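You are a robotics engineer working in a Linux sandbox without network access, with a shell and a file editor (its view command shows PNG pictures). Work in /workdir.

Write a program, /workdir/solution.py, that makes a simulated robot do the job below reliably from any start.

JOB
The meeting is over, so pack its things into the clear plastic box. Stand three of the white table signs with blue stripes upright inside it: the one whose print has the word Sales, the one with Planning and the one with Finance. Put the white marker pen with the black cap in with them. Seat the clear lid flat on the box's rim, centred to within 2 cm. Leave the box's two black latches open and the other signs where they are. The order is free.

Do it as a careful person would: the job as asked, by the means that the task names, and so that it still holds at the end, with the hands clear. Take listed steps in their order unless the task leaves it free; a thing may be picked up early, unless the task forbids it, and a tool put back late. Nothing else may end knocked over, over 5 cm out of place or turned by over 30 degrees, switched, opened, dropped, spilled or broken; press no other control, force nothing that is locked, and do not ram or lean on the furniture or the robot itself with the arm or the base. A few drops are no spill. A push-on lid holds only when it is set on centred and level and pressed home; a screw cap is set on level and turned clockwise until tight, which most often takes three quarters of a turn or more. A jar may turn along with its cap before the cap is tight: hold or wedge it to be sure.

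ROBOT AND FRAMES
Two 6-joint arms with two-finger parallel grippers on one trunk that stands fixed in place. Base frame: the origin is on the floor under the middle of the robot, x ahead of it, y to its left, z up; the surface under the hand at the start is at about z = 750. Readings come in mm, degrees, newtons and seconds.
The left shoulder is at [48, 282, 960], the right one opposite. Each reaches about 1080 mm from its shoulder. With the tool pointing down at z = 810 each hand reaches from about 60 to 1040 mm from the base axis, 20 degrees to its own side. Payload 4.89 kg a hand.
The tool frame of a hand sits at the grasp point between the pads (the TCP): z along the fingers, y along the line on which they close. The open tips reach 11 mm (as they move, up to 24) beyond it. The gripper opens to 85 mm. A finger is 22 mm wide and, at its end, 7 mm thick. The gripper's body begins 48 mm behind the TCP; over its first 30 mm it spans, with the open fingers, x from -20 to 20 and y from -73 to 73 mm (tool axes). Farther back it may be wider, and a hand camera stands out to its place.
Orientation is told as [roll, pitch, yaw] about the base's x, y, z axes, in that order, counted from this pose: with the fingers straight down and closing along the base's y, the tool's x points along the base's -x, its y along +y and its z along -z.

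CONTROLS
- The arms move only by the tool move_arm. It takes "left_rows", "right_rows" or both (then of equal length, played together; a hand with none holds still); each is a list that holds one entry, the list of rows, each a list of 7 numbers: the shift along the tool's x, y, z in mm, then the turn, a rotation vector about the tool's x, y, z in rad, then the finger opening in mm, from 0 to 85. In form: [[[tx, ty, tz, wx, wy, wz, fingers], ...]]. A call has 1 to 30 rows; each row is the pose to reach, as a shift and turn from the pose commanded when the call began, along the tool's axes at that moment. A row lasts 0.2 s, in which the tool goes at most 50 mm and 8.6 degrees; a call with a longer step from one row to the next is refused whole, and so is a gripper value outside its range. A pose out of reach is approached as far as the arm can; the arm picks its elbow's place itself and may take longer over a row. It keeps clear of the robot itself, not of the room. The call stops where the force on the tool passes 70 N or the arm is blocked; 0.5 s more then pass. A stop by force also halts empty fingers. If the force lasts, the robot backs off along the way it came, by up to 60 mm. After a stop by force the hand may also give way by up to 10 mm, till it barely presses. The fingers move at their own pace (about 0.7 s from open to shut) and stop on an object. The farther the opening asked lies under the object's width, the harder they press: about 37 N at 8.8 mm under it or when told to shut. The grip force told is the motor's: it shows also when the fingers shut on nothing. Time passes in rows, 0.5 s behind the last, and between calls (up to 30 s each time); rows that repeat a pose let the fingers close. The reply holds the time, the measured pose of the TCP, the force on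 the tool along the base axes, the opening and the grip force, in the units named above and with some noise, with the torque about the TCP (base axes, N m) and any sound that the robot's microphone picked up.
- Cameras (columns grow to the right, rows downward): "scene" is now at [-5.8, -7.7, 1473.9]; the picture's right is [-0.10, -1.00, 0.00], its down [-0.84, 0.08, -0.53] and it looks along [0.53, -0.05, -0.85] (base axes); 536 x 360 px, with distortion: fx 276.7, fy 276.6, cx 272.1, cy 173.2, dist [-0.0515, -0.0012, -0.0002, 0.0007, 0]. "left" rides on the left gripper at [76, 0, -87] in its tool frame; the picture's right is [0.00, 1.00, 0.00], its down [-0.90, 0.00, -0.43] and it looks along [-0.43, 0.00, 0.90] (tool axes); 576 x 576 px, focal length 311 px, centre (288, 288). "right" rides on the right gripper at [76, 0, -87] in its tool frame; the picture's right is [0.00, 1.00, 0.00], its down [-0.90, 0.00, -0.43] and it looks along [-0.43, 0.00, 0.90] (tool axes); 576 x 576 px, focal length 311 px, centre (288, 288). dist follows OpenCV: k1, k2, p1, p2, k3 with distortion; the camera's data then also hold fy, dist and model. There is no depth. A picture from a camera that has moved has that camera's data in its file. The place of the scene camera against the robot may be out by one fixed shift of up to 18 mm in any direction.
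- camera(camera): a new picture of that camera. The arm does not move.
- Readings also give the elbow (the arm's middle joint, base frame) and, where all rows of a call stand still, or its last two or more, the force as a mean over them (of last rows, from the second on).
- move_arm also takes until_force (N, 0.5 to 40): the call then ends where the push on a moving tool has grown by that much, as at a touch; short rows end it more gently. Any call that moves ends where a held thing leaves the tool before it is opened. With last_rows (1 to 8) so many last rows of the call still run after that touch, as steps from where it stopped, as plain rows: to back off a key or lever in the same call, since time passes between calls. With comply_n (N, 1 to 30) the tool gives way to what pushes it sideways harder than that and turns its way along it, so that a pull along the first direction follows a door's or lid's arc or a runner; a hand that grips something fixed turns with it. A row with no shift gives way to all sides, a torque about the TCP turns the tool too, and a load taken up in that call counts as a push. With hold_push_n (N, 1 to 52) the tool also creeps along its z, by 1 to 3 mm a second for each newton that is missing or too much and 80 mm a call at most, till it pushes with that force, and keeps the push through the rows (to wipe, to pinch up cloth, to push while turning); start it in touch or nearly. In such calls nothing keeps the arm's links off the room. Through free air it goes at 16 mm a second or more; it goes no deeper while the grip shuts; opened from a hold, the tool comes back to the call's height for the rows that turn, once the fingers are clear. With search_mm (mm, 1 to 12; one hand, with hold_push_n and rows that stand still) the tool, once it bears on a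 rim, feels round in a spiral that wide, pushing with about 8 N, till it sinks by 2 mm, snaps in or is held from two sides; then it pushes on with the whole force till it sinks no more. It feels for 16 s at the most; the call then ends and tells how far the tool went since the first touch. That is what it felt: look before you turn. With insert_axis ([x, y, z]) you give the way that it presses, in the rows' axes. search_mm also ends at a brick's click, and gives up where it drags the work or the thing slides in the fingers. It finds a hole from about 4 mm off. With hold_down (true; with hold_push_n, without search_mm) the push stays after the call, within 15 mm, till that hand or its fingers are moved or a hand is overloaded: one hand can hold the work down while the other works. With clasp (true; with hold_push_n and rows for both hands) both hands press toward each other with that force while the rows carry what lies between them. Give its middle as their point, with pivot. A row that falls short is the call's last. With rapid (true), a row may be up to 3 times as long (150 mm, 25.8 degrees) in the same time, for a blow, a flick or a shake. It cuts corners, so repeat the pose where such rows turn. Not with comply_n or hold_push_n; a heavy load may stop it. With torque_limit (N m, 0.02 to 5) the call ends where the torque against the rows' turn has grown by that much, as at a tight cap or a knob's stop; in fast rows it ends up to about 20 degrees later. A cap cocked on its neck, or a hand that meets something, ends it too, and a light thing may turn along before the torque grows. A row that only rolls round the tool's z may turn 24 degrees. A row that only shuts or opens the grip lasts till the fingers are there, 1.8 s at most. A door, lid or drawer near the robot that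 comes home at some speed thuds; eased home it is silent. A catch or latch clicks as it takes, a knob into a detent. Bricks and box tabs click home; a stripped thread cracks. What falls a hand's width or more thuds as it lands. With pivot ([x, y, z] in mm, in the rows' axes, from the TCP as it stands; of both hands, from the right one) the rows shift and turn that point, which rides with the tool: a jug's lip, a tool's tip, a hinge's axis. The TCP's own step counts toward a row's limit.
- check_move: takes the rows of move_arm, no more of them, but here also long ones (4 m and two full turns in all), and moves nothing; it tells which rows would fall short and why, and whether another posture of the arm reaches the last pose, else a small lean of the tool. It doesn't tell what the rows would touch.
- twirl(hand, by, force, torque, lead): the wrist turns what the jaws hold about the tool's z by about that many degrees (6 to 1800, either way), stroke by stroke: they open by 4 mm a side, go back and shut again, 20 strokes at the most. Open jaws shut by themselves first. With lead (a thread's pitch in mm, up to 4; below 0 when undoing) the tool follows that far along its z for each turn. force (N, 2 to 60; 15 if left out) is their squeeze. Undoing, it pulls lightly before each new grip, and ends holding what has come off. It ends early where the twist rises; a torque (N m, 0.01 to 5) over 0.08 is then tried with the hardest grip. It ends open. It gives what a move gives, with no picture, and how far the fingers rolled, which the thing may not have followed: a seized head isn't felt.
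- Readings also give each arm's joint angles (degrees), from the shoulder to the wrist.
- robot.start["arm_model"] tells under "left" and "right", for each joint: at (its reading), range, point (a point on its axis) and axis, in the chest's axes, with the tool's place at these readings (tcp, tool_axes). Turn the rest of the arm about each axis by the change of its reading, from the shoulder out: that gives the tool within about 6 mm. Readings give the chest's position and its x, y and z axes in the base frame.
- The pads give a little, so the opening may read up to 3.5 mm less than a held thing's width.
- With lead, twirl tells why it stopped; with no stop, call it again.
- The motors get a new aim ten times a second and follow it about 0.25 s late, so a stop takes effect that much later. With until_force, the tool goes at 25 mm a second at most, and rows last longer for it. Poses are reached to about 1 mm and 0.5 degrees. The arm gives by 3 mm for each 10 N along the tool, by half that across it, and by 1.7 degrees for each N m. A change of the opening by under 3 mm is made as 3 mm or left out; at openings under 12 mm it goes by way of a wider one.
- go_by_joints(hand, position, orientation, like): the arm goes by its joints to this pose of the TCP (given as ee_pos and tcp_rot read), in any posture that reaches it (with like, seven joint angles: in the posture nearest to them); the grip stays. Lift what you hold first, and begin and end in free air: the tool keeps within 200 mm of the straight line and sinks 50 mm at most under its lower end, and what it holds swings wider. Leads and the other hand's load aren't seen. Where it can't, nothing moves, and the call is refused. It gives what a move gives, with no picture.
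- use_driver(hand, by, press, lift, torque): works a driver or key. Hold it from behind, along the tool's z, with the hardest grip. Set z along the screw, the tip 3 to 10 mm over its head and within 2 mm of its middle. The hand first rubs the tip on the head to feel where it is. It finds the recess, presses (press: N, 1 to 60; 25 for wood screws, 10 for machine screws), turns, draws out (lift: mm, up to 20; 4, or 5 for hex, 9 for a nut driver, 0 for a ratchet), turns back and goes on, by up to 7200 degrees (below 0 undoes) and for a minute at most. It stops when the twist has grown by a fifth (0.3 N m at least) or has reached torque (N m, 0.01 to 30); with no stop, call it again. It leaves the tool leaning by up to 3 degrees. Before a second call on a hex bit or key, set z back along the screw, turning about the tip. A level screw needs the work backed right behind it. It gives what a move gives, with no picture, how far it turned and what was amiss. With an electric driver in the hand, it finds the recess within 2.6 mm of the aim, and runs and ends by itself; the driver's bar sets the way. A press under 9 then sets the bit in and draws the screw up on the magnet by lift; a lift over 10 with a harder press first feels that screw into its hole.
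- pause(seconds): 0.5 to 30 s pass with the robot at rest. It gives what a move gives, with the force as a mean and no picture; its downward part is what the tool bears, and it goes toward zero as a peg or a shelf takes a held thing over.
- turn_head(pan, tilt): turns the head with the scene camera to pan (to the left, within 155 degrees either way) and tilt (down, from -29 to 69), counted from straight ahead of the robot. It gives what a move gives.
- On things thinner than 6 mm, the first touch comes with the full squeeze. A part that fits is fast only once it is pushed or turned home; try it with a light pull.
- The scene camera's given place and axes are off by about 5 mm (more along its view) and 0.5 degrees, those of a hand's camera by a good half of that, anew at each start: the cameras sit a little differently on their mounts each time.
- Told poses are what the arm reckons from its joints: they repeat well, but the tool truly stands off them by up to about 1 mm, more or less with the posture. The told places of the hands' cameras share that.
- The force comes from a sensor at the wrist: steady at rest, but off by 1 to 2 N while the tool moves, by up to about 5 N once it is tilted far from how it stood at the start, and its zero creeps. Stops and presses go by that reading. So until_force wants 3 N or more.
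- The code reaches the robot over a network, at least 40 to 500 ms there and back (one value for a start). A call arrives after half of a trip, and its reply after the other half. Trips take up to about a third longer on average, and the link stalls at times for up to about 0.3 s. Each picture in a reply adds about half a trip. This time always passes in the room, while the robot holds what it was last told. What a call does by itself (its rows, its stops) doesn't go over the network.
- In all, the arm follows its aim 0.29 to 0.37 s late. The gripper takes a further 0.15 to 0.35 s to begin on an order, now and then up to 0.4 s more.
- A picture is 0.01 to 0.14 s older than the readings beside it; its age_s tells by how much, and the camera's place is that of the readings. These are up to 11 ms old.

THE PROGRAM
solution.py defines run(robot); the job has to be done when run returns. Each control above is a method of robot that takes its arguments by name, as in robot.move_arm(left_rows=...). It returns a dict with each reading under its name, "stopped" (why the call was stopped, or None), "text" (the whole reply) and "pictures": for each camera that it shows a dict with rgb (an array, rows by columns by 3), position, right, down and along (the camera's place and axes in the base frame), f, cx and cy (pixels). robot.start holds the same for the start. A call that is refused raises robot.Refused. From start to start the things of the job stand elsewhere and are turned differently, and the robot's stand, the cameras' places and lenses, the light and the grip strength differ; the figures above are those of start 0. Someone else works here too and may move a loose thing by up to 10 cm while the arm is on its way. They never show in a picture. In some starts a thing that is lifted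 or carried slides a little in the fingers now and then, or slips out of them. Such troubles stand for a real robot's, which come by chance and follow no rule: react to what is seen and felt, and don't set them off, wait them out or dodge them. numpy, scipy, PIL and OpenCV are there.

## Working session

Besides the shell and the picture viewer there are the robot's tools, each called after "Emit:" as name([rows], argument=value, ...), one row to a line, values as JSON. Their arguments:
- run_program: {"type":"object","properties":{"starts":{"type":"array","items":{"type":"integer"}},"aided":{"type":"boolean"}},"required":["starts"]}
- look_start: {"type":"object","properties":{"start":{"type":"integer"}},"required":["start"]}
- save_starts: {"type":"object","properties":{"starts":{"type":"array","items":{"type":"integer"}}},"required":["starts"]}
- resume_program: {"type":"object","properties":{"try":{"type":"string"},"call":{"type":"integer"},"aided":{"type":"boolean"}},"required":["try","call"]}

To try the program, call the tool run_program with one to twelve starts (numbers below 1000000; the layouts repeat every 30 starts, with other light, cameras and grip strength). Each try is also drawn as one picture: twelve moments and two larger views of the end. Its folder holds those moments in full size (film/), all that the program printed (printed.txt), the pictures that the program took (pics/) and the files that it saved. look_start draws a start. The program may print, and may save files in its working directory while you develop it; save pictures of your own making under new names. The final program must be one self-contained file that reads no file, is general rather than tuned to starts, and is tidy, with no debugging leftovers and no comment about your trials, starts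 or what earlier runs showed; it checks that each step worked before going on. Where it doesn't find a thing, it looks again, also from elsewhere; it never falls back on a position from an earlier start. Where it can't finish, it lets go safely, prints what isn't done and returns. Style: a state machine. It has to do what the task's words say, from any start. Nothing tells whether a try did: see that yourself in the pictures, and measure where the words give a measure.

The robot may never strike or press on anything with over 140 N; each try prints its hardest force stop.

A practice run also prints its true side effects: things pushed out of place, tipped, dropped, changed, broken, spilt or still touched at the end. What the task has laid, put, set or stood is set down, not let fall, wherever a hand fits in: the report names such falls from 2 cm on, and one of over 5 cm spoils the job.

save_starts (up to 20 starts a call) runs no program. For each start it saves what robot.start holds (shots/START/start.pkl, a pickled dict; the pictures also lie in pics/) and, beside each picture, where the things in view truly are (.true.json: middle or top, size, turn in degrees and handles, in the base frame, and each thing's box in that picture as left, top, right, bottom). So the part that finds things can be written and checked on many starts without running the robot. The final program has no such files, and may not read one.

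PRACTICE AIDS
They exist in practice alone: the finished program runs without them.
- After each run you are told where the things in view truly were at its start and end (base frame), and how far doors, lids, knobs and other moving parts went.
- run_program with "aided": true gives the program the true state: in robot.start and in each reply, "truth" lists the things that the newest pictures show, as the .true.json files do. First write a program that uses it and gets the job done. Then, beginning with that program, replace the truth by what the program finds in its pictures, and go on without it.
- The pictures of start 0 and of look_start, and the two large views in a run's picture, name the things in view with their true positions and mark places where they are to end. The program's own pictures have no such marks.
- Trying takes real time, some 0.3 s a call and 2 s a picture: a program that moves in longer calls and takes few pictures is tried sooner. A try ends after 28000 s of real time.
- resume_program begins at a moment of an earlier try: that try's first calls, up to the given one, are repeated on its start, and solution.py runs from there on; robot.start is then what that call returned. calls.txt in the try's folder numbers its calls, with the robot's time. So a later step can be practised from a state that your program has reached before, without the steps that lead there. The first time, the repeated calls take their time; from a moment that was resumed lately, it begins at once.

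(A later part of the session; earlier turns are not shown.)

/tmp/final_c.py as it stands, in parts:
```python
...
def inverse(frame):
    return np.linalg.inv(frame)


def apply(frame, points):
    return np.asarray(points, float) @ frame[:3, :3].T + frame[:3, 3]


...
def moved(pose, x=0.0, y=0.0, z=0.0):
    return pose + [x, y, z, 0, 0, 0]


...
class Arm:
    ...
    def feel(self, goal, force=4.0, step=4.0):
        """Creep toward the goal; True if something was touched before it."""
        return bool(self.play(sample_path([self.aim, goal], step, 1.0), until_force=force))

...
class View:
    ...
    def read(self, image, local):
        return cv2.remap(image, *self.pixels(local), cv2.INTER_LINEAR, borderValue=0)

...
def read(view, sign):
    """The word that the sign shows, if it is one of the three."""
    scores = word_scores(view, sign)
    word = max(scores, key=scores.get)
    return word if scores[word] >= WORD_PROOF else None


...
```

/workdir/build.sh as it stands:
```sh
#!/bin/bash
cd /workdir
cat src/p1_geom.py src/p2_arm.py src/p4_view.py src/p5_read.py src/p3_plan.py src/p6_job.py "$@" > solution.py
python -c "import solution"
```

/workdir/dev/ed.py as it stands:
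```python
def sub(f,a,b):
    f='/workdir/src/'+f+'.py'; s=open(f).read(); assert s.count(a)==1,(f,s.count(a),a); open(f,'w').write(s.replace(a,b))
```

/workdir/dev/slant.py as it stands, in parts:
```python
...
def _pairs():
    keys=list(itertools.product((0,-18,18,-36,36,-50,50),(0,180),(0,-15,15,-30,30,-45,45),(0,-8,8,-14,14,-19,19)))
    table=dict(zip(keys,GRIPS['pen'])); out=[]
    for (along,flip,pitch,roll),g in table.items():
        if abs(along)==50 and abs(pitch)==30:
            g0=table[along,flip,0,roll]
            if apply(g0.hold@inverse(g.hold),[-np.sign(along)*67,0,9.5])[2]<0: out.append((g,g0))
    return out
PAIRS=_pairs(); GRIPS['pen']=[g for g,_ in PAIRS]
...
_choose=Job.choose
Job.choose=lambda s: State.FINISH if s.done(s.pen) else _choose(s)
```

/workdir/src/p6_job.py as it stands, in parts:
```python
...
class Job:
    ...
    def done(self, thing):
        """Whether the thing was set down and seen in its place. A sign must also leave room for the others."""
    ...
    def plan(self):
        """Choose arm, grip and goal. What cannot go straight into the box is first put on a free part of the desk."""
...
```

```bash
cd /workdir && for d in runs/063_*; do echo == $d; grep -v "sight #" $d/log.txt | sed -n '/PLAN/,$p' | cut -c1-150; done; ./build.sh
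```

```text
== runs/063_start17
#58-58 t131 cpu0.6 PLAN pen ('left', [458.0, 531.0, 778.0, 0.0, -30.0, -2.0], '', 'DESK', '(489 550 750 h-180 l0.0)', 2) ->APPROACH
#58-64 t146 cpu0.3 APPROACH  ->TAKE
      #66 move_arm [458.5, 531.2, 776.3] w 26.1 F [-2.5, -0.8, 1.1] stopped in row 4 (left hand): the force on the tool changed by as much 
    at [458.0, 530.0, 1032.0, 0.0, -30.0, -2.0] [([508.0, 530.0, 1015.0], 91), ([569.0, 221.0, 822.0], 0)]
#64-69 t156 cpu0.0 TAKE  ->CARRY
    at [469.0, 530.0, 1030.0, 0.0, 0.0, -2.0] [([503.0, 530.0, 990.0], 120), ([569.0, 221.0, 822.0], 0)]
    at [440.0, 549.0, 1030.0, -0.0, 0.0, -0.0] [([474.0, 550.0, 990.0], 121), ([569.0, 221.0, 822.0], 0)]
#71-75 t164 cpu0.6 CARRY  ->SET_DOWN
      #77 move_arm [440.2, 550.3, 834.7] w 18.8 F [-0.1, -0.1, -0.4] stopped in row 22 (left hand): the force on the tool changed by as muc 
    at [440.0, 550.0, 835.0, 0.0, -0.0, -0.0] [([475.0, 550.0, 796.0], 119), ([569.0, 221.0, 822.0], 0)]
      #79 move_arm [439.8, 549.9, 833.2] w 18.8 F [0.2, -0.5, 1.1] stopped in row 5 (left hand): the force on the tool changed by as much 
    at [440.0, 550.0, 833.0, 0.0, -1.0, -0.0] [([475.0, 550.0, 794.0], 118), ([569.0, 221.0, 822.0], 0)]
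#75-80 t181 SET_DOWN pen -> setback
PRINT Setback in SET_DOWN: the pen met something above its place
    at [442.0, 549.0, 1030.0, -0.0, 1.0, 0.0] [([476.0, 550.0, 990.0], 120), ([569.0, 221.0, 822.0], 0)]
#80-83 t186 cpu0.0 RECOVER  ->CARRY
    at [514.0, 594.0, 1030.0, -0.0, 0.0, -60.0] [([532.0, 564.0, 990.0], 119), ([569.0, 221.0, 822.0], 0)]
#83-87 t192 cpu0.6 CARRY  ->SET_DOWN
      #89 move_arm [513.5, 593.2, 833.5] w 18.8 F [-0.1, -0.3, 0.0] stopped in row 22 (left hand): the force on the tool changed by as muc 
    at [514.0, 593.0, 834.0, -0.0, 0.0, -60.0] [([531.0, 563.0, 795.0], 118), ([569.0, 221.0, 822.0], 0)]
      #91 move_arm [513.7, 593.1, 832.7] w 18.8 F [0.2, -0.6, 0.9] stopped in row 4 (left hand): the force on the tool changed by as much 
    at [514.0, 593.0, 833.0, -0.0, -0.0, -60.0] [([532.0, 563.0, 794.0], 118), ([569.0, 221.0, 822.0], 0)]
#87-92 t208 SET_DOWN pen -> setback
PRINT Setback in SET_DOWN: the pen met something above its place
    at [515.0, 592.0, 1030.0, -0.0, 0.0, -60.0] [([532.0, 562.0, 991.0], 119), ([569.0, 221.0, 822.0], 0)]
#92-95 t213 cpu0.0 RECOVER  ->CARRY
    at [365.0, 593.0, 1031.0, -0.0, 0.0, -60.0] [([383.0, 563.0, 992.0], 119)]
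#95-99 t218 cpu0.6 CARRY  ->SET_DOWN
      #101 move_arm [364.5, 593.8, 832.5] w 18.8 F [0.5, -0.2, -0.7] stopped in row 22 (left hand): the force on the tool changed by as muc 
    at [364.0, 594.0, 832.0, 0.0, 0.0, -60.0] [([382.0, 564.0, 794.0], 118), ([569.0, 221.0, 822.0], 0)]
      #103 move_arm [364.4, 594.2, 831.1] w 18.8 F [0.0, -0.6, -0.5] stopped in row 4 (left hand): the force on the tool changed by as much 
    at [364.0, 594.0, 831.0, 0.0, -0.0, -60.0] [([383.0, 564.0, 793.0], 117), ([569.0, 221.0, 822.0], 0)]
#99-104 t234 SET_DOWN pen -> setback
PRINT Setback in SET_DOWN: the pen met something above its place
    at [366.0, 592.0, 1031.0, -1.0, 0.0, -60.0] [([383.0, 561.0, 992.0], 117)]
      #110 move_arm [365.6, 593.1, 779.8] w 18.8 F [-0.2, 0.0, 1.4] stopped in row 6 (left hand): the force on the tool changed by as much 
    at [366.0, 593.0, 780.0, -0.0, 0.0, -60.0] [([385.0, 559.0, 760.0], 90), ([569.0, 221.0, 822.0], 0)]
#104-113 t263 cpu0.1 RECOVER  
#113-125 t283 cpu1.9 SEARCH pen (389 550 750 h-62 l0.0) doubt=1 lost=0 done=0 err [0.5, -1.0, 0.5] yaw-1.6 truetilt 90 
#125-128 t288 cpu0.7 INSPECT box (569 221 750 h91 l0.0) doubt=0 lost=0 done=0 err [-0.2, -0.1, -2.0] yaw-0.4 truetilt 0 
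#128-131 t294 cpu0.7 INSPECT pen (389 550 750 h-62 l0.0) doubt=0 lost=0 done=0 err [0.7, -0.8, 0.5] yaw-1.8 truetilt 90 
#131-131 t294 cpu0.7 PLAN pen ('left', [360.0, 603.0, 778.0, 0.0, -30.0, -62.0], '', 'DESK', '(389 549 750 h120 l0.0)', 4) ->APPROACH
#131-134 t300 cpu0.3 APPROACH  
#134-137 t305 cpu0.6 INSPECT pen (389 549 750 h-63 l0.0) doubt=0 lost=0 done=0 err [0.6, -1.7, 0.5] yaw-2.5 truetilt 90 
#137-137 t305 cpu0.7 PLAN pen ('left', [361.0, 603.0, 778.0, 0.0, -30.0, -63.0], '', 'DESK', '(389 549 750 h120 l0.0)', 4) ->APPROACH
#137-144 t321 cpu0.3 APPROACH  ->TAKE
      #146 move_arm [361.0, 602.1, 776.2] w 26.1 F [-0.2, -0.2, 0.1] stopped in row 5 (left hand): the force on the tool changed by as much 
    at [395.0, 603.0, 1033.0, 0.0, -30.0, -63.0] [([418.0, 559.0, 1016.0], 90)]
#144-149 t332 cpu0.0 TAKE  ->CARRY
    at [400.0, 594.0, 1030.0, 0.0, -0.0, -63.0] [([416.0, 563.0, 991.0], 120)]
    at [365.0, 593.0, 1030.0, -0.0, 0.0, -60.0] [([382.0, 563.0, 991.0], 120)]
#151-155 t340 cpu0.6 CARRY  ->SET_DOWN
      #157 move_arm [365.0, 593.3, 834.5] w 18.8 F [-0.3, -0.3, 0.1] stopped in row 22 (left hand): the force on the tool changed by as muc 
    at [365.0, 593.0, 834.0, -0.0, 0.0, -60.0] [([382.0, 564.0, 796.0], 119), ([569.0, 221.0, 822.0], 0)]
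      #159 move_arm [365.2, 593.4, 833.4] w 18.8 F [0.4, -0.3, 0.5] stopped in row 4 (left hand): the force on the tool changed by as much 
    at [365.0, 593.0, 833.0, -0.0, -0.0, -60.0] [([382.0, 564.0, 795.0], 119), ([569.0, 221.0, 822.0], 0)]
#155-160 t356 SET_DOWN pen -> setback
PRINT Setback in SET_DOWN: the pen met something above its place
    at [364.0, 591.0, 1030.0, 0.0, 0.0, -60.0] [([382.0, 561.0, 991.0], 120)]
#160-163 t361 cpu0.0 RECOVER  ->CARRY
    at [464.0, 592.0, 1031.0, 0.0, 0.0, -60.0] [([482.0, 563.0, 991.0], 120), ([569.0, 221.0, 822.0], 0)]
#163-167 t365 cpu0.5 CARRY  ->SET_DOWN
      #169 move_arm [464.8, 593.2, 833.1] w 18.8 F [0.1, -0.1, -0.4] stopped in row 22 (left hand): the force on the tool changed by as muc 
    at [465.0, 593.0, 833.0, 0.0, 0.0, -60.0] [([482.0, 563.0, 795.0], 118), ([569.0, 221.0, 822.0], 0)]
      #171 move_arm [464.8, 593.4, 831.6] w 18.8 F [0.3, -0.2, 1.0] stopped in row 5 (left hand): the force on the tool changed by as much 
    at [465.0, 593.0, 832.0, 0.0, 0.0, -60.0] [([482.0, 563.0, 794.0], 118), ([569.0, 221.0, 822.0], 0)]
#167-172 t382 SET_DOWN pen -> setback
PRINT Setback in SET_DOWN: the pen met something above its place
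    at [464.0, 592.0, 1030.0, 0.0, 0.0, -60.0] [([482.0, 563.0, 992.0], 118), ([569.0, 221.0, 822.0], 0)]
#172-175 t387 cpu0.0 RECOVER  ->CARRY
    at [346.0, 514.0, 1030.0, 0.0, 0.0, -30.0] [([376.0, 497.0, 992.0], 118), ([569.0, 221.0, 822.0], 0)]
#175-179 t391 cpu0.6 CARRY  ->SET_DOWN
      #181 move_arm [346.7, 514.6, 831.6] w 18.8 F [-0.6, -0.1, -0.6] stopped in row 22 (left hand): the force on the tool changed by as muc 
    at [347.0, 515.0, 832.0, 0.0, 0.0, -30.0] [([377.0, 497.0, 794.0], 117), ([569.0, 221.0, 822.0], 0)]
      #183 move_arm [346.7, 514.6, 830.0] w 18.8 F [0.1, -0.4, 0.4] stopped in row 4 (left hand): the force on the tool changed by as much 
    at [347.0, 515.0, 830.0, 0.0, -0.0, -30.0] [([377.0, 497.0, 793.0], 117), ([569.0, 221.0, 822.0], 0)]
#179-184 t408 SET_DOWN pen -> setback
PRINT Setback in SET_DOWN: the pen met something above its place
    at [346.0, 514.0, 1030.0, 0.0, 0.0, -30.0] [([376.0, 497.0, 992.0], 117), ([569.0, 221.0, 822.0], 0)]
      #190 move_arm [346.3, 514.7, 779.8] w 18.8 F [-0.5, 0.4, 0.5] stopped in row 6 (left hand): the force on the tool changed by as much 
    at [346.0, 515.0, 780.0, 0.0, -0.0, -30.0] [([380.0, 496.0, 759.0], 90), ([569.0, 221.0, 822.0], 0)]
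#184-193 t436 cpu0.1 RECOVER  
#193-205 t457 cpu2.3 SEARCH pen (388 489 750 h-31 l0.0) doubt=1 lost=0 done=0 err [1.4, -0.4, 0.5] yaw-0.6 truetilt 90 
#205-208 t463 cpu0.8 INSPECT box (569 220 750 h91 l0.0) doubt=0 lost=0 done=0 err [0.3, -0.8, -2.0] yaw-0.3 truetilt 0 
#208-211 t469 cpu0.9 INSPECT pen (388 489 750 h-31 l0.0) doubt=0 lost=0 done=0 err [1.2, -0.7, 0.5] yaw-1.1 truetilt 90 
#211-214 t474 cpu1.0 INSPECT Finance (363 169 750 h82 l0.0) doubt=0 lost=0 done=0 err [1.2, -1.5, -0.5] yaw-0.3 truetilt 0 
#214-217 t480 cpu0.7 INSPECT pen (388 488 750 h-32 l0.0) doubt=0 lost=0 done=0 err [1.7, -1.3, 0.5] yaw-1.7 truetilt 90 
#217-217 t480 cpu1.0 PLAN pen ('left', [337.0, 526.0, 782.0, -16.0, -29.0, -24.0], '', 'DESK', '(439 550 750 h150 l0.0)', 4) ->APPROACH
#217-220 t486 cpu0.4 APPROACH  
#220-223 t491 cpu0.8 INSPECT pen (388 488 750 h-32 l0.0) doubt=0 lost=0 done=0 err [1.7, -1.5, 0.5] yaw-2.2 truetilt 90 
#223-223 t491 cpu0.7 PLAN pen ('left', [337.0, 523.0, 780.0, -9.0, -30.0, -28.0], '', 'DESK', '(439 550 750 h150 l0.0)', 4) ->APPROACH
      CHECK left hand would fall short: row 1 (row 1: the arm would meet the robot's body; short by 4.0 mm and 0.0 degrees; another posture of the arm
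#223-228 t498 cpu0.3 APPROACH  
#228-233 t507 cpu1.0 INSPECT Sales (761 -231 750 h113 l0.0) doubt=0 lost=0 done=0 err [0.2, -0.5, -0.5] yaw-0.1 truetilt 0 
#233-233 t507 cpu0.4 PLAN Sales ('right', [750.0, -203.0, 842.0, 0.0, -0.0, 113.0], '', 'box', '(570 185 754 h91 l0.0)', 4) ->APPROACH
#233-239 t525 cpu0.5 APPROACH  ->TAKE
    at [644.0, -203.0, 1037.0, -0.0, 0.0, 113.0] [([379.0, 494.0, 759.0], 90)]
#239-242 t532 cpu0.0 TAKE  ->CARRY
    at [569.0, 215.0, 1037.0, 0.0, 0.0, 91.0] [([379.0, 494.0, 759.0], 90), ([569.0, 221.0, 822.0], 0)]
#242-247 t538 cpu0.4 CARRY  ->SET_DOWN
    at [570.0, 215.0, 855.0, 0.0, 0.0, 91.0] [([379.0, 494.0, 759.0], 90), ([569.0, 221.0, 822.0], 0)]
      #251 move_arm [570.0, 215.2, 845.7] w 4.0 F [-0.6, -1.4, 0.3] stopped in row 10 (right hand): the force on the tool changed by as mu 
    at [570.0, 215.0, 846.0, 0.0, 0.0, 91.0] [([379.0, 494.0, 759.0], 90), ([569.0, 221.0, 822.0], 0)]
#247-254 t562 cpu0.1 SET_DOWN  
#254-259 t572 cpu0.8 INSPECT box (569 221 750 h91 l0.0) doubt=0 lost=0 done=0 err [0.1, -0.3, -2.0] yaw-0.4 truetilt 0 
#259-262 t576 cpu0.7 INSPECT Sales (572 185 754 h91 l0.0) doubt=0 lost=0 done=1 err [0.7, -1.0, -0.5] yaw-0.1 truetilt 0 
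#262-265 t581 cpu0.9 INSPECT Finance (363 170 750 h82 l0.0) doubt=0 lost=0 done=0 err [0.8, -1.4, -0.5] yaw-0.3 truetilt 0 
#265-265 t581 cpu2.3 PLAN Finance ('left', [361.0, 170.0, 852.0, -10.0, -0.0, 82.0], '', 'box', '(505 185 754 h91 l0.0)', 5) ->APPROACH
#265-271 t600 cpu0.4 APPROACH  ->TAKE
    at [362.0, -76.0, 884.0, -2.0, 0.0, 82.0] [([379.0, 494.0, 759.0], 90), ([569.0, 221.0, 822.0], 0)]
    at [433.0, -111.0, 1037.0, -0.0, -0.0, 82.0] [([379.0, 494.0, 759.0], 90), ([569.0, 221.0, 822.0], 0)]
#271-276 t612 cpu0.0 TAKE  ->CARRY
    at [506.0, 184.0, 1037.0, -0.0, -0.0, 90.0] [([379.0, 494.0, 759.0], 90), ([569.0, 221.0, 822.0], 0)]
#276-281 t618 cpu0.3 CARRY  ->SET_DOWN
    at [506.0, 185.0, 866.0, -0.0, -0.0, 91.0] [([379.0, 494.0, 759.0], 90), ([569.0, 221.0, 822.0], 0)]
      #285 move_arm [505.8, 184.9, 855.6] w 4.0 F [0.0, 0.3, 0.1] stopped in row 9 (left hand): the force on the tool changed by as much 
    at [506.0, 185.0, 856.0, 0.0, -0.0, 91.0] [([379.0, 494.0, 759.0], 90), ([569.0, 221.0, 822.0], 0)]
#281-288 t640 cpu0.1 SET_DOWN  
#288-291 t644 cpu0.8 INSPECT box (569 221 750 h91 l0.0) doubt=0 lost=0 done=0 err [-0.2, -0.4, -2.0] yaw-0.2 truetilt 0 
#291-294 t650 cpu1.0 INSPECT Finance (505 185 754 h91 l0.0) doubt=0 lost=0 done=1 err [-1.0, -0.5, -0.5] yaw-0.2 truetilt 0 
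#294-299 t661 cpu0.8 INSPECT Planning (466 -586 750 h112 l0.0) doubt=0 lost=0 done=0 err [0.3, -0.5, -0.5] yaw-0.1 truetilt 0 
#299-299 t661 cpu1.0 PLAN Planning ('right', [466.0, -586.0, 842.0, 0.0, -0.0, 112.0], '', 'box', '(633 186 754 h91 l0.0)', 4) ->APPROACH
#299-305 t680 cpu0.5 APPROACH  ->TAKE
    at [466.0, -506.0, 1027.0, -0.0, -0.0, 112.0] [([379.0, 494.0, 759.0], 90)]
#305-308 t686 cpu0.0 TAKE  ->CARRY
    at [550.0, -160.0, 1027.0, -0.0, 0.0, 101.0] [([379.0, 494.0, 759.0], 90), ([569.0, 221.0, 822.0], 0)]
    at [634.0, 186.0, 1026.0, 0.0, 0.0, 91.0] [([379.0, 494.0, 759.0], 90), ([569.0, 221.0, 822.0], 0)]
#308-315 t698 cpu0.4 CARRY  ->SET_DOWN
    at [633.0, 186.0, 855.0, 0.0, 0.0, 91.0] [([379.0, 494.0, 759.0], 90), ([569.0, 221.0, 822.0], 0)]
      #319 move_arm [633.6, 186.8, 845.8] w 4.0 F [-0.8, -3.0, -0.3] stopped in row 10 (right hand): the force on the tool changed by as mu 
    at [634.0, 187.0, 846.0, 0.0, -0.0, 91.0] [([379.0, 494.0, 759.0], 90), ([569.0, 221.0, 822.0], 0)]
#315-322 t720 cpu0.1 SET_DOWN  
#322-327 t731 cpu0.7 INSPECT box (569 221 750 h91 l0.0) doubt=0 lost=0 done=0 err [0.3, -0.0, -2.0] yaw-0.3 truetilt 0 
#327-330 t735 cpu0.8 INSPECT Planning (634 185 754 h91 l0.0) doubt=0 lost=0 done=1 err [0.5, -2.3, -0.5] yaw-0.3 truetilt 0 
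#330-333 t741 cpu0.6 INSPECT pen (387 488 750 h-33 l0.0) doubt=0 lost=0 done=0 err [0.7, -1.1, 0.5] yaw-2.7 truetilt 90 
#333-333 t741 cpu0.7 PLAN pen ('left', [336.0, 524.0, 780.0, 9.0, 30.0, 152.0], '', 'DESK', '(439 550 750 h150 l0.0)', 4) ->APPROACH
#333-340 t761 cpu0.2 APPROACH  ->TAKE
    at [372.0, 524.0, 1035.0, 10.0, 30.0, 152.0] [([415.0, 494.0, 1013.0], 90), ([569.0, 221.0, 822.0], 0)]
#340-345 t771 cpu0.0 TAKE  ->CARRY
    at [383.0, 518.0, 1033.0, 8.0, 0.0, 147.0] [([409.0, 494.0, 987.0], 120), ([569.0, 221.0, 822.0], 0)]
    at [346.0, 514.0, 1033.0, -1.0, 0.0, 150.0] [([377.0, 498.0, 987.0], 120), ([569.0, 221.0, 822.0], 0)]
#347-351 t779 cpu0.6 CARRY  ->SET_DOWN
    at [346.0, 514.0, 789.0, -1.0, 1.0, 150.0] [([382.0, 494.0, 764.0], 94), ([569.0, 221.0, 822.0], 0)]
      #356 move_arm [346.0, 514.1, 782.2] w 18.8 F [0.5, 0.0, 1.5] stopped in row 7 (left hand): the force on the tool changed by as much 
    at [346.0, 514.0, 782.0, -1.0, 1.0, 150.0] [([382.0, 494.0, 760.0], 90), ([569.0, 221.0, 822.0], 0)]
#351-359 t806 cpu0.1 SET_DOWN  
#359-362 t809 cpu0.6 INSPECT pen (389 490 750 h-33 l0.0) doubt=0 lost=0 done=0 err [-2.5, -0.9, -0.5] yaw-2.6 truetilt 90 
#362-362 t809 cpu0.7 PLAN pen ('left', [338.0, 526.0, 780.0, -9.0, -30.0, -28.0], '', 'DESK', '(439 550 750 h150 l0.0)', 4) ->APPROACH
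#362-366 t821 cpu0.3 APPROACH  
#366-369 t826 cpu0.5 INSPECT pen (393 490 750 h-32 l0.0) doubt=0 lost=0 done=0 err [0.9, -1.5, -0.5] yaw-1.9 truetilt 90 
#369-369 t826 cpu0.5 PLAN pen ('left', [341.0, 525.0, 780.0, -9.0, -30.0, -27.0], '', 'DESK', '(439 550 750 h150 l0.0)', 4) ->APPROACH
#369-376 t842 cpu0.3 APPROACH  ->TAKE
      #378 move_arm [342.4, 524.1, 778.4] w 26.1 F [-0.5, -0.3, 1.2] stopped in row 6 (left hand): the force on the tool changed by as much 
    at [375.0, 525.0, 1035.0, -9.0, -30.0, -27.0] [([417.0, 498.0, 1017.0], 90), ([569.0, 221.0, 822.0], 0)]
#376-381 t853 cpu0.0 TAKE  ->CARRY
    at [386.0, 519.0, 1033.0, -8.0, -0.0, -32.0] [([412.0, 497.0, 992.0], 119), ([569.0, 221.0, 822.0], 0)]
    at [346.0, 513.0, 1033.0, 1.0, 0.0, -30.0] [([376.0, 498.0, 992.0], 120), ([569.0, 221.0, 822.0], 0)]
#383-387 t861 cpu0.5 CARRY  ->SET_DOWN
      #389 move_arm [346.9, 514.0, 807.3] w 18.8 F [0.3, 0.1, 0.3] stopped in row 30 (left hand): the force on the tool changed by as muc 
    at [347.0, 514.0, 807.0, 1.0, -0.0, -30.0] [([380.0, 496.0, 778.0], 103), ([569.0, 221.0, 822.0], 0)]
      #391 move_arm [346.1, 514.4, 804.2] w 18.8 F [0.3, 0.2, 2.3] stopped in row 5 (left hand): the force on the tool changed by as much 
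    at [346.0, 514.0, 804.0, 1.0, -0.0, -30.0] [([380.0, 496.0, 775.0], 102), ([569.0, 221.0, 822.0], 0)]
< truncated lines 164-182 >
...'left', [336.0, 521.0, 782.0, -16.0, -29.0, -23.0], '', 'DESK', '(439 550 750 h150 l0.0)', 4) ->APPROACH
#432-435 t970 cpu0.3 APPROACH  
#435-438 t975 cpu0.5 INSPECT pen (387 484 750 h-31 l0.0) doubt=0 lost=0 done=0 err [1.1, -1.4, 0.5] yaw-1.0 truetilt 90 
#438-438 t975 cpu0.9 PLAN pen ('left', [335.0, 522.0, 782.0, -16.0, -29.0, -23.0], '', 'DESK', '(439 550 750 h150 l0.0)', 4) ->APPROACH
#438-445 t992 cpu0.3 APPROACH  ->TAKE
      #447 move_arm [336.4, 519.7, 779.6] w 26.4 F [-1.0, 0.2, 0.9] stopped in row 5 (left hand): the force on the tool changed by as much 
    at [370.0, 523.0, 1037.0, -16.0, -29.0, -23.0] [([412.0, 493.0, 1018.0], 90), ([569.0, 221.0, 822.0], 0)]
#445-450 t1003 cpu0.0 TAKE  ->CARRY
    at [381.0, 516.0, 1035.0, -14.0, -0.0, -31.0] [([405.0, 489.0, 994.0], 119), ([569.0, 221.0, 822.0], 0)]
    at [346.0, 513.0, 1036.0, 4.0, 0.0, -30.0] [([377.0, 499.0, 993.0], 120), ([569.0, 221.0, 822.0], 0)]
#452-456 t1011 cpu0.6 CARRY  ->SET_DOWN
    at [346.0, 513.0, 792.0, 4.0, -1.0, -30.0] [([382.0, 494.0, 766.0], 95), ([569.0, 221.0, 822.0], 0)]
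      #461 move_arm [346.2, 512.6, 781.0] w 18.8 F [-0.1, 0.0, 2.4] stopped in row 9 (left hand): the force on the tool changed by as much 
    at [346.0, 513.0, 781.0, 4.0, -1.0, -30.0] [([382.0, 494.0, 760.0], 90), ([569.0, 221.0, 822.0], 0)]
#456-464 t1038 cpu0.1 SET_DOWN  
#464-466 t1042 cpu0.0 FINISH  ->DONE
PRINT Not done: the pen is not in the box; the lid is not seated on the box.
== runs/063_start21
#58-58 t105 cpu2.7 PLAN pen ('left', [457.0, 484.0, 780.0, -9.0, -30.0, 3.0], '', 'DESK', '(539 502 750 h150 l0.0)', 2) ->APPROACH
#58-61 t111 cpu0.2 APPROACH  
#61-64 t114 cpu0.5 INSPECT pen (519 479 750 h-1 l0.0) doubt=0 lost=0 done=0 err [1.9, -0.4, 0.5] yaw-0.9 truetilt 90 
#64-64 t114 cpu2.6 PLAN pen ('left', [457.0, 483.0, 780.0, -9.0, -30.0, 4.0], '', 'DESK', '(539 502 750 h150 l0.0)', 2) ->APPROACH
#64-70 t126 cpu0.3 APPROACH  ->TAKE
      #72 move_arm [457.7, 483.9, 778.1] w 26.4 F [-0.1, -0.6, 0.5] stopped in row 4 (left hand): the force on the tool changed by as much 
      #74 move_arm [456.8, 483.2, 864.8] w 0.0 F [-0.3, -0.7, -0.6] stopped in row 7 (left hand): the held thing left the tool; the comman 
#70-74 t133 TAKE pen -> setback
PRINT Setback in TAKE: the pen slipped out of the fingers
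#74-77 t138 cpu0.0 RECOVER  
#77-89 t154 cpu2.0 SEARCH pen (513 455 750 h-2 l0.0) doubt=1 lost=0 done=0 err [0.9, -0.8, -0.5] yaw-0.3 truetilt 90 
#89-92 t158 cpu0.7 INSPECT box (550 214 750 h89 l0.0) doubt=0 lost=0 done=0 err [0.5, -0.4, -2.0] yaw-0.1 truetilt 0 
#92-95 t162 cpu0.8 INSPECT pen (512 457 750 h1 l0.0) doubt=0 lost=0 done=0 err [-0.4, 1.0, -0.5] yaw+2.7 truetilt 90 
#95-95 t162 cpu0.7 PLAN pen ('left', [447.0, 465.0, 784.0, -22.0, -28.0, 11.0], '', 'DESK', '(539 502 750 h150 l0.0)', 2) ->APPROACH
#95-98 t167 cpu0.3 APPROACH  
#98-101 t171 cpu0.7 INSPECT pen (514 455 750 h-2 l0.0) doubt=0 lost=0 done=0 err [1.8, -0.3, -0.5] yaw+0.0 truetilt 90 
#101-101 t171 cpu2.3 PLAN pen ('left', [449.0, 466.0, 784.0, -22.0, -28.0, 9.0], '', 'DESK', '(539 502 750 h150 l0.0)', 4) ->APPROACH
#101-108 t185 cpu0.3 APPROACH  ->TAKE
      #110 move_arm [451.1, 464.6, 780.5] w 25.9 F [-0.7, -0.5, -0.3] stopped in row 6 (left hand): the force on the tool changed by as much 
    at [448.0, 507.0, 1038.0, -22.0, -28.0, 9.0] [([500.0, 498.0, 1018.0], 90), ([549.0, 214.0, 822.0], 0)]
#108-113 t194 cpu0.0 TAKE  ->CARRY
    at [463.0, 506.0, 1036.0, -19.0, -0.0, -2.0] [([497.0, 490.0, 994.0], 118), ([549.0, 214.0, 822.0], 0)]
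    at [439.0, 503.0, 1037.0, -1.0, -0.0, -0.0] [([474.0, 502.0, 992.0], 120), ([549.0, 214.0, 822.0], 0)]
#115-119 t200 cpu0.4 CARRY  ->SET_DOWN
    at [439.0, 502.0, 792.0, -1.0, -0.0, 0.0] [([480.0, 501.0, 766.0], 96), ([549.0, 214.0, 822.0], 0)]
      #124 move_arm [439.3, 501.4, 781.0] w 18.7 F [0.6, -0.5, 0.7] stopped in row 11 (left hand): the force on the tool changed by as muc 
    at [439.0, 501.0, 781.0, -1.0, -0.0, 0.0] [([480.0, 501.0, 760.0], 90), ([549.0, 214.0, 822.0], 0)]
#119-127 t222 cpu0.1 SET_DOWN  
#127-130 t225 cpu0.7 INSPECT pen (491 499 750 h-1 l0.0) doubt=0 lost=0 done=0 err [1.8, -0.4, -0.5] yaw-1.1 truetilt 90 
#130-130 t225 cpu1.5 PLAN pen ('left', [427.0, 506.0, 782.0, -16.0, -29.0, 7.0], '', 'DESK', '(489 502 750 h150 l0.0)', 2) ->APPROACH
#130-133 t229 cpu0.3 APPROACH  
#133-138 t236 cpu0.8 INSPECT Sales (806 -266 750 h89 l0.0) doubt=0 lost=0 done=0 err [-0.1, 0.1, -0.5] yaw+0.4 truetilt 0 
#138-138 t236 cpu1.1 PLAN Sales ('right', [800.0, -266.0, 850.0, -38.0, -0.0, 89.0], '', 'box', '(550 249 754 h89 l0.0)', 4) ->APPROACH
#138-145 t252 cpu0.5 APPROACH  ->TAKE
    at [666.0, -266.0, 1037.0, -0.0, 0.0, 90.0] [([480.0, 500.0, 760.0], 90)]
#145-148 t259 cpu0.0 TAKE  ->CARRY
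    at [549.0, 179.0, 1036.0, -0.0, 0.0, 89.0] [([480.0, 500.0, 760.0], 90), ([549.0, 214.0, 822.0], 0)]
#148-153 t265 cpu0.4 CARRY  ->SET_DOWN
    at [549.0, 178.0, 864.0, -0.0, 0.0, 89.0] [([480.0, 500.0, 760.0], 90), ([549.0, 214.0, 822.0], 0)]
      #157 move_arm [549.0, 178.6, 860.9] w 4.1 F [0.0, 0.1, 1.4] stopped in row 6 (right hand): the force on the tool changed by as muc 
    at [549.0, 179.0, 861.0, -0.0, 0.0, 89.0] [([480.0, 500.0, 760.0], 90), ([549.0, 214.0, 822.0], 0)]
#153-160 t282 cpu0.1 SET_DOWN  
#160-165 t290 cpu0.8 INSPECT box (550 214 750 h89 l0.0) doubt=0 lost=0 done=0 err [0.5, 0.2, -2.0] yaw-0.2 truetilt 0 
#165-168 t293 cpu1.0 INSPECT Sales (549 178 754 h88 l0.0) doubt=0 lost=0 done=1 err [1.3, -0.7, -0.5] yaw-0.7 truetilt 0 
#168-173 t300 cpu0.8 INSPECT Planning (581 -584 750 h56 l0.0) doubt=0 lost=0 done=0 err [0.3, 0.4, -0.5] yaw+0.3 truetilt 0 
#173-173 t300 cpu1.2 PLAN Planning ('right', [581.0, -584.0, 842.0, 0.0, -0.0, 56.0], '', 'box', '(613 178 754 h89 l0.0)', 2) ->APPROACH
#173-179 t315 cpu0.5 APPROACH  ->TAKE
    at [582.0, -583.0, 1027.0, 0.0, 0.0, 56.0] [([480.0, 500.0, 760.0], 90)]
#179-182 t320 cpu0.0 TAKE  ->CARRY
    at [597.0, -199.0, 1028.0, 0.0, 0.0, 72.0] [([480.0, 500.0, 760.0], 90)]
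    at [613.0, 178.0, 1027.0, 0.0, -0.0, 89.0] [([480.0, 500.0, 760.0], 90), ([549.0, 214.0, 822.0], 0)]
#182-189 t329 cpu0.4 CARRY  ->SET_DOWN
    at [613.0, 178.0, 855.0, 0.0, -0.0, 89.0] [([480.0, 500.0, 760.0], 90), ([549.0, 214.0, 822.0], 0)]
      #193 move_arm [612.9, 178.1, 854.8] w 4.1 F [-0.1, -0.5, 0.0] stopped in row 4 (right hand): the force on the tool changed by as muc 
    at [613.0, 178.0, 855.0, 0.0, 0.0, 89.0] [([480.0, 500.0, 760.0], 90), ([549.0, 214.0, 822.0], 0)]
#189-196 t346 cpu0.1 SET_DOWN  
#196-201 t354 cpu0.8 INSPECT box (549 214 750 h89 l0.0) doubt=0 lost=0 done=0 err [0.3, 0.1, -2.0] yaw-0.3 truetilt 0 
#201-204 t357 cpu1.0 INSPECT Planning (614 177 754 h89 l0.0) doubt=0 lost=0 done=1 err [0.9, 0.1, -0.5] yaw-0.2 truetilt 0 
#204-207 t361 cpu0.9 INSPECT Finance (335 64 750 h76 l0.0) doubt=0 lost=0 done=0 err [1.1, -0.2, -0.5] yaw-0.9 truetilt 0 
#207-207 t361 cpu3.4 PLAN Finance ('left', [333.0, 64.0, 852.0, -10.0, -0.0, 76.0], '', 'box', '(485 181 754 h89 l0.0)', 5) ->APPROACH
#207-213 t378 cpu0.5 APPROACH  ->TAKE
    at [405.0, -96.0, 1037.0, -0.0, -0.0, 76.0] [([480.0, 500.0, 760.0], 90), ([549.0, 214.0, 822.0], 0)]
#213-216 t386 cpu0.0 TAKE  ->CARRY
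    at [484.0, 180.0, 1037.0, -0.0, -0.0, 88.0] [([480.0, 500.0, 760.0], 90), ([549.0, 214.0, 822.0], 0)]
#216-221 t390 cpu0.4 CARRY  ->SET_DOWN
    at [484.0, 180.0, 865.0, 0.0, 0.0, 89.0] [([480.0, 500.0, 760.0], 90), ([549.0, 214.0, 822.0], 0)]
      #225 move_arm [484.6, 180.5, 865.2] w 4.1 F [0.3, -0.1, -0.5] stopped in row 2 (left hand): the force on the tool changed by as much 
    at [485.0, 180.0, 865.0, 0.0, 0.0, 89.0] [([480.0, 500.0, 760.0], 90), ([549.0, 214.0, 822.0], 0)]
#221-228 t405 cpu0.1 SET_DOWN  
#228-231 t408 cpu0.8 INSPECT box (550 214 750 h89 l0.0) doubt=0 lost=0 done=0 err [0.6, -0.2, -2.0] yaw-0.2 truetilt 0 
#231-234 t412 cpu1.0 INSPECT Sales (549 179 754 h88 l0.0) doubt=0 lost=0 done=1 err [1.0, -0.2, -0.5] yaw-0.6 truetilt 0 
#234-237 t414 cpu1.1 INSPECT Planning (614 177 754 h89 l0.0) doubt=0 lost=0 done=1 err [0.7, 0.5, -0.5] yaw-0.2 truetilt 0 
#237-240 t420 cpu1.1 INSPECT Finance (485 180 754 h89 l0.0) doubt=0 lost=0 done=1 err [0.6, 0.3, -0.5] yaw-0.1 truetilt 0 
#240-243 t424 cpu0.8 INSPECT pen (488 499 750 h-1 l0.0) doubt=0 lost=0 done=0 err [-0.6, -1.2, -0.5] yaw-1.4 truetilt 90 
#243-243 t424 cpu2.1 PLAN pen ('left', [424.0, 508.0, 784.0, -22.0, -28.0, 9.0], '', 'DESK', '(489 502 750 h150 l0.0)', 2) ->APPROACH
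#243-250 t441 cpu0.2 APPROACH  ->TAKE
      #252 move_arm [426.0, 507.1, 780.4] w 25.7 F [-0.4, -0.1, -0.1] stopped in row 6 (left hand): the force on the tool changed by as much 
    at [423.0, 508.0, 1039.0, -22.0, -28.0, 9.0] [([477.0, 501.0, 1018.0], 90), ([549.0, 214.0, 822.0], 0)]
#250-255 t450 cpu0.0 TAKE  ->CARRY
    at [438.0, 507.0, 1036.0, -19.0, -0.0, -1.0] [([474.0, 493.0, 992.0], 118), ([549.0, 214.0, 822.0], 0)]
    at [439.0, 503.0, 1038.0, -1.0, 0.0, 0.0] [([475.0, 503.0, 992.0], 119), ([549.0, 214.0, 822.0], 0)]
#257-261 t456 cpu0.5 CARRY  ->SET_DOWN
    at [439.0, 502.0, 793.0, -1.0, -1.0, 0.0] [([481.0, 501.0, 766.0], 95), ([549.0, 214.0, 822.0], 0)]
      #266 move_arm [438.7, 501.8, 782.0] w 18.7 F [0.7, 0.2, 0.8] stopped in row 10 (left hand): the force on the tool changed by as muc 
    at [439.0, 502.0, 782.0, -1.0, -1.0, -0.0] [([481.0, 501.0, 760.0], 89), ([549.0, 214.0, 822.0], 0)]
#261-269 t478 cpu0.1 SET_DOWN  
#269-272 t480 cpu0.7 INSPECT pen (492 503 750 h-1 l0.0) doubt=0 lost=0 done=0 err [2.0, 0.1, -0.5] yaw-1.1 truetilt 90 
#272-272 t480 cpu1.5 PLAN pen ('left', [429.0, 510.0, 782.0, -16.0, -29.0, 7.0], '', 'DESK', '(489 502 750 h150 l0.0)', 2) ->APPROACH
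#272-275 t485 cpu0.3 APPROACH  
#275-278 t488 cpu0.7 INSPECT pen (492 503 750 h-1 l0.0) doubt=0 lost=0 done=0 err [2.0, 0.0, -0.5] yaw-0.6 truetilt 90 
#278-278 t488 cpu1.5 PLAN pen ('left', [428.0, 509.0, 782.0, -16.0, -29.0, 7.0], '', 'DESK', '(489 502 750 h150 l0.0)', 2) ->APPROACH
#278-284 t500 cpu0.3 APPROACH  ->TAKE
      #286 move_arm [429.5, 509.1, 779.6] w 25.9 F [-0.3, -0.9, -0.6] stopped in row 5 (left hand): the force on the tool changed by as much 
    at [429.0, 508.0, 1037.0, -16.0, -29.0, 7.0] [([481.0, 503.0, 1017.0], 90), ([549.0, 214.0, 822.0], 0)]
#284-289 t508 cpu0.0 TAKE  ->CARRY
    at [442.0, 508.0, 1035.0, -14.0, 0.0, -1.0] [([477.0, 498.0, 992.0], 119), ([549.0, 214.0, 822.0], 0)]
    at [439.0, 500.0, 1036.0, 4.0, 0.0, 0.0] [([474.0, 504.0, 992.0], 120), ([549.0, 214.0, 822.0], 0)]
#291-295 t514 cpu0.5 CARRY  ->SET_DOWN
    at [438.0, 501.0, 791.0, 4.0, -0.0, 0.0] [([479.0, 503.0, 766.0], 94), ([549.0, 214.0, 822.0], 0)]
      #300 move_arm [438.8, 500.8, 782.3] w 18.7 F [0.7, -0.2, 0.8] stopped in row 9 (left hand): the force on the tool changed by as much 
    at [439.0, 501.0, 782.0, 4.0, -0.0, 0.0] [([480.0, 503.0, 760.0], 90), ([549.0, 214.0, 822.0], 0)]
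#295-303 t536 cpu0.1 SET_DOWN  
#303-306 t538 cpu0.6 INSPECT pen (490 504 750 h-0 l0.0) doubt=0 lost=0 done=0 err [2.1, -0.8, -0.5] yaw-1.4 truetilt 90 
#306-306 t538 cpu1.9 PLAN pen ('left', [427.0, 510.0, 782.0, -16.0, -29.0, 8.0], '', 'DESK', '(489 502 750 h150 l0.0)', 2) ->APPROACH
#306-309 t543 cpu0.2 APPROACH  
#309-312 t546 cpu0.6 INSPECT pen (490 505 750 h-0 l0.0) doubt=0 lost=0 done=0 err [2.1, -0.3, -0.5] yaw-1.4 truetilt 90 
#312-312 t546 cpu2.1 PLAN pen ('left', [427.0, 511.0, 782.0, -16.0, -29.0, 8.0], '', 'DESK', '(489 502 750 h150 l0.0)', 2) ->APPROACH
#312-318 t559 cpu0.3 APPROACH  ->TAKE
      #320 move_arm [427.5, 510.6, 779.7] w 25.7 F [-0.1, -0.9, -0.1] stopped in row 5 (left hand): the force on the tool changed by as much 
    at [428.0, 510.0, 1037.0, -16.0, -29.0, 8.0] [([480.0, 505.0, 1017.0], 90), ([549.0, 214.0, 822.0], 0)]
#318-323 t567 cpu0.0 TAKE  ->CARRY
    at [441.0, 509.0, 1035.0, -14.0, 0.0, -0.0] [([475.0, 499.0, 992.0], 119), ([549.0, 214.0, 822.0], 0)]
    at [439.0, 500.0, 1036.0, 4.0, 0.0, -0.0] [([473.0, 504.0, 992.0], 120), ([549.0, 214.0, 822.0], 0)]
#325-329 t573 cpu0.4 CARRY  ->SET_DOWN
    at [438.0, 501.0, 791.0, 4.0, -0.0, -0.0] [([479.0, 503.0, 766.0], 94), ([549.0, 214.0, 822.0], 0)]
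      #334 move_arm [438.9, 501.6, 781.7] w 18.7 F [0.2, 0.1, -0.1] stopped in row 9 (left hand): the force on the tool changed by as much 
    at [439.0, 502.0, 782.0, 4.0, -1.0, -0.0] [([480.0, 503.0, 760.0], 89), ([549.0, 214.0, 822.0], 0)]
#329-337 t595 cpu0.1 SET_DOWN  
#337-340 t597 cpu0.6 INSPECT pen (490 508 750 h-0 l0.0) doubt=0 lost=0 done=0 err [1.2, 0.3, 0.5] yaw-0.5 truetilt 90 
#340-340 t597 cpu0.7 PLAN pen ('left', [552.0, 511.0, 780.0, -9.0, 30.0, -5.0], '', 'DESK', '(489 502 750 h-150 l0.0)', 2) ->APPROACH
#340-347 t610 cpu0.3 APPROACH  ->TAKE
      #349 move_arm [550.8, 509.9, 778.3] w 26.4 F [0.7, 0.4, -0.9] stopped in row 7 (left hand): the force on the tool changed by as much 
    at [554.0, 511.0, 1035.0, -9.0, 30.0, -5.0] [([482.0, 509.0, 1016.0], 90), ([549.0, 214.0, 822.0], 0)]
#347-352 t618 cpu0.0 TAKE  ->CARRY
    at [540.0, 511.0, 1033.0, -8.0, 0.0, -0.0] [([488.0, 504.0, 982.0], 61), ([549.0, 214.0, 822.0], 0)]
    at [533.0, 527.0, 1033.0, 1.0, 0.0, 30.0] [([487.0, 502.0, 981.0], 60), ([549.0, 214.0, 822.0], 0)]
#354-358 t625 cpu0.6 CARRY  ->SET_DOWN
    at [532.0, 527.0, 788.0, 1.0, 0.0, 30.0] [([480.0, 496.0, 764.0], 86), ([549.0, 214.0, 822.0], 0)]
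      #363 move_arm [531.8, 526.5, 780.2] w 18.0 F [0.7, 0.2, 0.9] stopped in row 8 (left hand): the force on the tool changed by as much 
    at [532.0, 526.0, 780.0, 1.0, 0.0, 30.0] [([479.0, 496.0, 760.0], 89), ([549.0, 214.0, 822.0], 0)]
#358-366 t646 cpu0.1 SET_DOWN  
#366-369 t649 cpu0.7 INSPECT pen (485 507 750 h30 l0.0) doubt=0 lost=0 done=0 err [1.4, 0.5, -0.5] yaw-0.3 truetilt 90 
#369-369 t649 cpu0.6 PLAN pen ('left', [538.0, 537.0, 778.0, 0.0, 30.0, 30.0], '', 'DESK', '(489 502 750 h-150 l0.0)', 2) ->APPROACH
#369-376 t661 cpu0.2 APPROACH  ->TAKE
      #378 move_arm [537.4, 536.0, 775.9] w 25.9 F [0.7, 0.4, 0.0] stopped in row 5 (left hand): the force on the tool changed by as much 
    at [537.0, 537.0, 1033.0, -0.0, 30.0, 30.0] [([476.0, 502.0, 1016.0], 90), ([549.0, 214.0, 822.0], 0)]
#376-381 t669 cpu0.0 TAKE  ->CARRY
    at [528.0, 531.0, 1031.0, 0.0, -0.0, 30.0] [([482.0, 506.0, 981.0], 60), ([549.0, 214.0, 822.0], 0)]
    at [532.0, 526.0, 1030.0, 0.0, 0.0, 30.0] [([486.0, 501.0, 980.0], 60), ([549.0, 214.0, 822.0], 0)]
#383-387 t674 cpu0.6 CARRY  ->SET_DOWN
    at [533.0, 527.0, 784.0, -0.0, -0.0, 30.0] [([481.0, 497.0, 762.0], 88), ([549.0, 214.0, 822.0], 0)]
      #392 move_arm [532.6, 526.7, 780.6] w 18.5 F [0.2, -0.6, -0.6] stopped in row 5 (left hand): the force on the tool changed by as much 
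    at [533.0, 527.0, 781.0, -0.0, 0.0, 30.0] [([481.0, 497.0, 760.0], 90), ([549.0, 214.0, 822.0], 0)]
#387-395 t695 cpu0.1 SET_DOWN  
#395-397 t698 cpu0.0 FINISH  ->DONE
PRINT Not done: the pen is not in the box; the lid is not seated on the box.
```

```bash
cd /workdir && cat > /tmp/ed3.py <<'E'
from ed import sub
sub('p6_job','''        """Lower the thing until it rests, let go and draw back."""''','''        """Lower the thing until it rests, let go and draw back. A pen that has swung down is pressed level."""''')
sub('p6_job','''            arm.feel(moved(plan.setting, z=9))
''','''            arm.feel(moved(plan.setting, z=9), 10 if thing is self.pen else 4)
''')
E
./py /tmp/ed3.py; python - <<'E'
s=open('/workdir/dev/slant.py').read()
s=s.replace("""        if abs(along)==50 and abs(pitch)==30:
            g0=table[along,flip,0,roll]
            if apply(g0.hold@inverse(g.hold),[-np.sign(along)*67,0,9.5])[2]<0: out.append((g,g0))
""","""        if abs(along)>=36 and pitch==0:
            for g0 in (table[along,flip,30,roll],table[along,flip,-30,roll]):
                if apply(g0.hold@inverse(g.hold),[-np.sign(along)*67,0,9.5])[2]<0: out.append((g,g0))
""").replace("State.FINISH if s.done(s.pen) else","State.FINISH if s.done(s.pen) or s.pen.tries>3 else")
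open('/workdir/dev/slant.py','w').write(s)
E
./build.sh dev/trace.py dev/slant.py; awk 'length>120' src/*.py
```

```text
(no output)
```

Emit:
run_program(starts=[17,2], aided=true)

```text
start 17: the program ran to its end; ended at 406 s after 186 calls; force stops 0; side effects: none; picture: runs/064_start17/film.png
truly, at the start (base frame, mm): table sign middle [761.0, -230.0, 804.0], turned -67.0 degrees; storage box top [569.0, 221.0, 754.0], turned -89.0 degrees; table sign middle [466.0, -586.0, 804.0], turned 112.0 degrees; table sign middle [362.0, 171.0, 804.0], turned 82.0 degrees; marker pen middle [508.0, 530.0, 759.0], turned -90.0 degrees; clear box lid middle [426.0, -252.0, 758.0], turned 8.0 degrees; rim of the clear storage box top [569.0, 221.0, 881.0], turned -89.0 degrees; left latch of the clear box middle [567.0, 429.0, 860.0], turned to 158.0 degrees (shut 0.0, open 158.0); right latch of the clear box middle [571.0, 13.0, 860.0], turned to 158.0 degrees (shut 0.0, open 158.0); clear storage box middle [569.0, 221.0, 822.0], turned -89.0 degrees; earbud case lid middle [795.0, -462.0, 937.0], turned to -0.0 degrees (shut 0.0, open 100.0); power bank middle [846.0, -391.0, 917.0], turned -133.0 degrees; earbud case middle [795.0, -462.0, 916.0], turned -70.0 degrees; canister flap middle [906.0, -441.0, 1032.0], turned to -0.0 degrees (shut 0.0, open 130.0); yellow canister lid middle [905.0, -442.0, 1020.0], turned -123.0 degrees; wipes canister middle [905.0, -442.0, 963.0], turned -123.0 degrees
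truly, at the end (base frame, mm): table sign middle [761.0, -230.0, 804.0], turned -67.0 degrees; storage box top [569.0, 221.0, 754.0], turned -89.0 degrees; table sign middle [466.0, -586.0, 804.0], turned 112.0 degrees; table sign middle [362.0, 171.0, 804.0], turned 82.0 degrees; marker pen middle [476.0, 549.0, 760.0], turned 90.0 degrees; clear box lid middle [426.0, -252.0, 758.0], turned 8.0 degrees; rim of the clear storage box top [569.0, 221.0, 881.0], turned -89.0 degrees; left latch of the clear box middle [567.0, 429.0, 860.0], turned to 158.0 degrees (shut 0.0, open 158.0); black marker pen cap middle [529.0, 549.0, 761.0], turned 90.0 degrees
truly, parts that move: left latch of the clear box turns from 0 (shut) to 158 (open) degrees: 158 at the start, 158 to 158 on the way, 158 at the end; right latch of the clear box turns from 0 (shut) to 158 (open) degrees: 158 at the start, 158 to 158 on the way, 158 at the end; earbud case lid turns from 0 (shut) to 100 (open) degrees: -0 at the start, -0 to -0 on the way, -0 at the end; canister flap turns from 0 (shut) to 130 (open) degrees: -0 at the start, -0 to -0 on the way, -0 at the end; right cable flap turns from 0 (shut) to 100 (open) degrees: -0 at the start, -0 to -0 on the way, -0 at the end; drawer key turns from 0 (shut) to 90 (open) degrees: 90 at the start, 90 to 90 on the way, 90 at the end
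Setback in CARRY: there is no free way for the pen
Setback in CARRY: there is no free way for the pen
Setback in CARRY: there is no free way for the pen
Setback in CARRY: there is no free way for the pen
Not done: the Sales sign is not standing in the box; the Planning sign is not standing in the box; the Finance sign is not standing in the box; the pen is not in the box; the lid is not seated on the box.

start 2: the program ran to its end; ended at 363 s after 191 calls; force stops 0; side effects: none; picture: runs/064_start2/film.png
truly, at the start (base frame, mm): table sign middle [793.0, -499.0, 804.0], turned -102.0 degrees; storage box top [609.0, 238.0, 754.0], turned -89.0 degrees; table sign middle [537.0, -593.0, 804.0], turned 141.0 degrees; table sign middle [356.0, 124.0, 804.0], turned -99.0 degrees; marker pen middle [558.0, 480.0, 759.0], turned -90.0 degrees; clear box lid middle [514.0, -241.0, 758.0], turned 8.0 degrees; rim of the clear storage box top [609.0, 238.0, 881.0], turned -89.0 degrees; right latch of the clear box middle [614.0, 30.0, 860.0], turned to 158.0 degrees (shut 0.0, open 158.0); clear storage box middle [609.0, 238.0, 822.0], turned -89.0 degrees; left latch of the clear box middle [604.0, 446.0, 860.0], turned to 158.0 degrees (shut 0.0, open 158.0)
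truly, at the end (base frame, mm): table sign middle [793.0, -499.0, 804.0], turned -102.0 degrees; storage box top [609.0, 238.0, 754.0], turned -89.0 degrees; table sign middle [537.0, -593.0, 804.0], turned 141.0 degrees; table sign middle [356.0, 124.0, 804.0], turned -99.0 degrees; marker pen middle [435.0, 504.0, 760.0], turned -90.0 degrees; clear box lid middle [514.0, -241.0, 758.0], turned 8.0 degrees; rim of the clear storage box top [609.0, 238.0, 881.0], turned -89.0 degrees; left latch of the clear box middle [604.0, 446.0, 860.0], turned to 158.0 degrees (shut 0.0, open 158.0); black marker pen cap middle [488.0, 504.0, 761.0], turned -90.0 degrees
truly, parts that move: right latch of the clear box turns from 0 (shut) to 158 (open) degrees: 158 at the start, 158 to 158 on the way, 158 at the end; left latch of the clear box turns from 0 (shut) to 158 (open) degrees: 158 at the start, 158 to 158 on the way, 158 at the end; earbud case lid turns from 0 (shut) to 100 (open) degrees: -0 at the start, -0 to -0 on the way, -0 at the end; canister flap turns from 0 (shut) to 130 (open) degrees: -0 at the start, -0 to -0 on the way, -0 at the end; drawer key turns from 0 (shut) to 90 (open) degrees: 90 at the start, 90 to 90 on the way, 90 at the end
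Setback in CARRY: there is no free way for the pen
Setback in CARRY: there is no free way for the pen
Setback in CARRY: there is no free way for the pen
Setback in CARRY: there is no free way for the pen
Not done: the Sales sign is not standing in the box; the Planning sign is not standing in the box; the Finance sign is not standing in the box; the pen is not in the box; the lid is not seated on the box.
```

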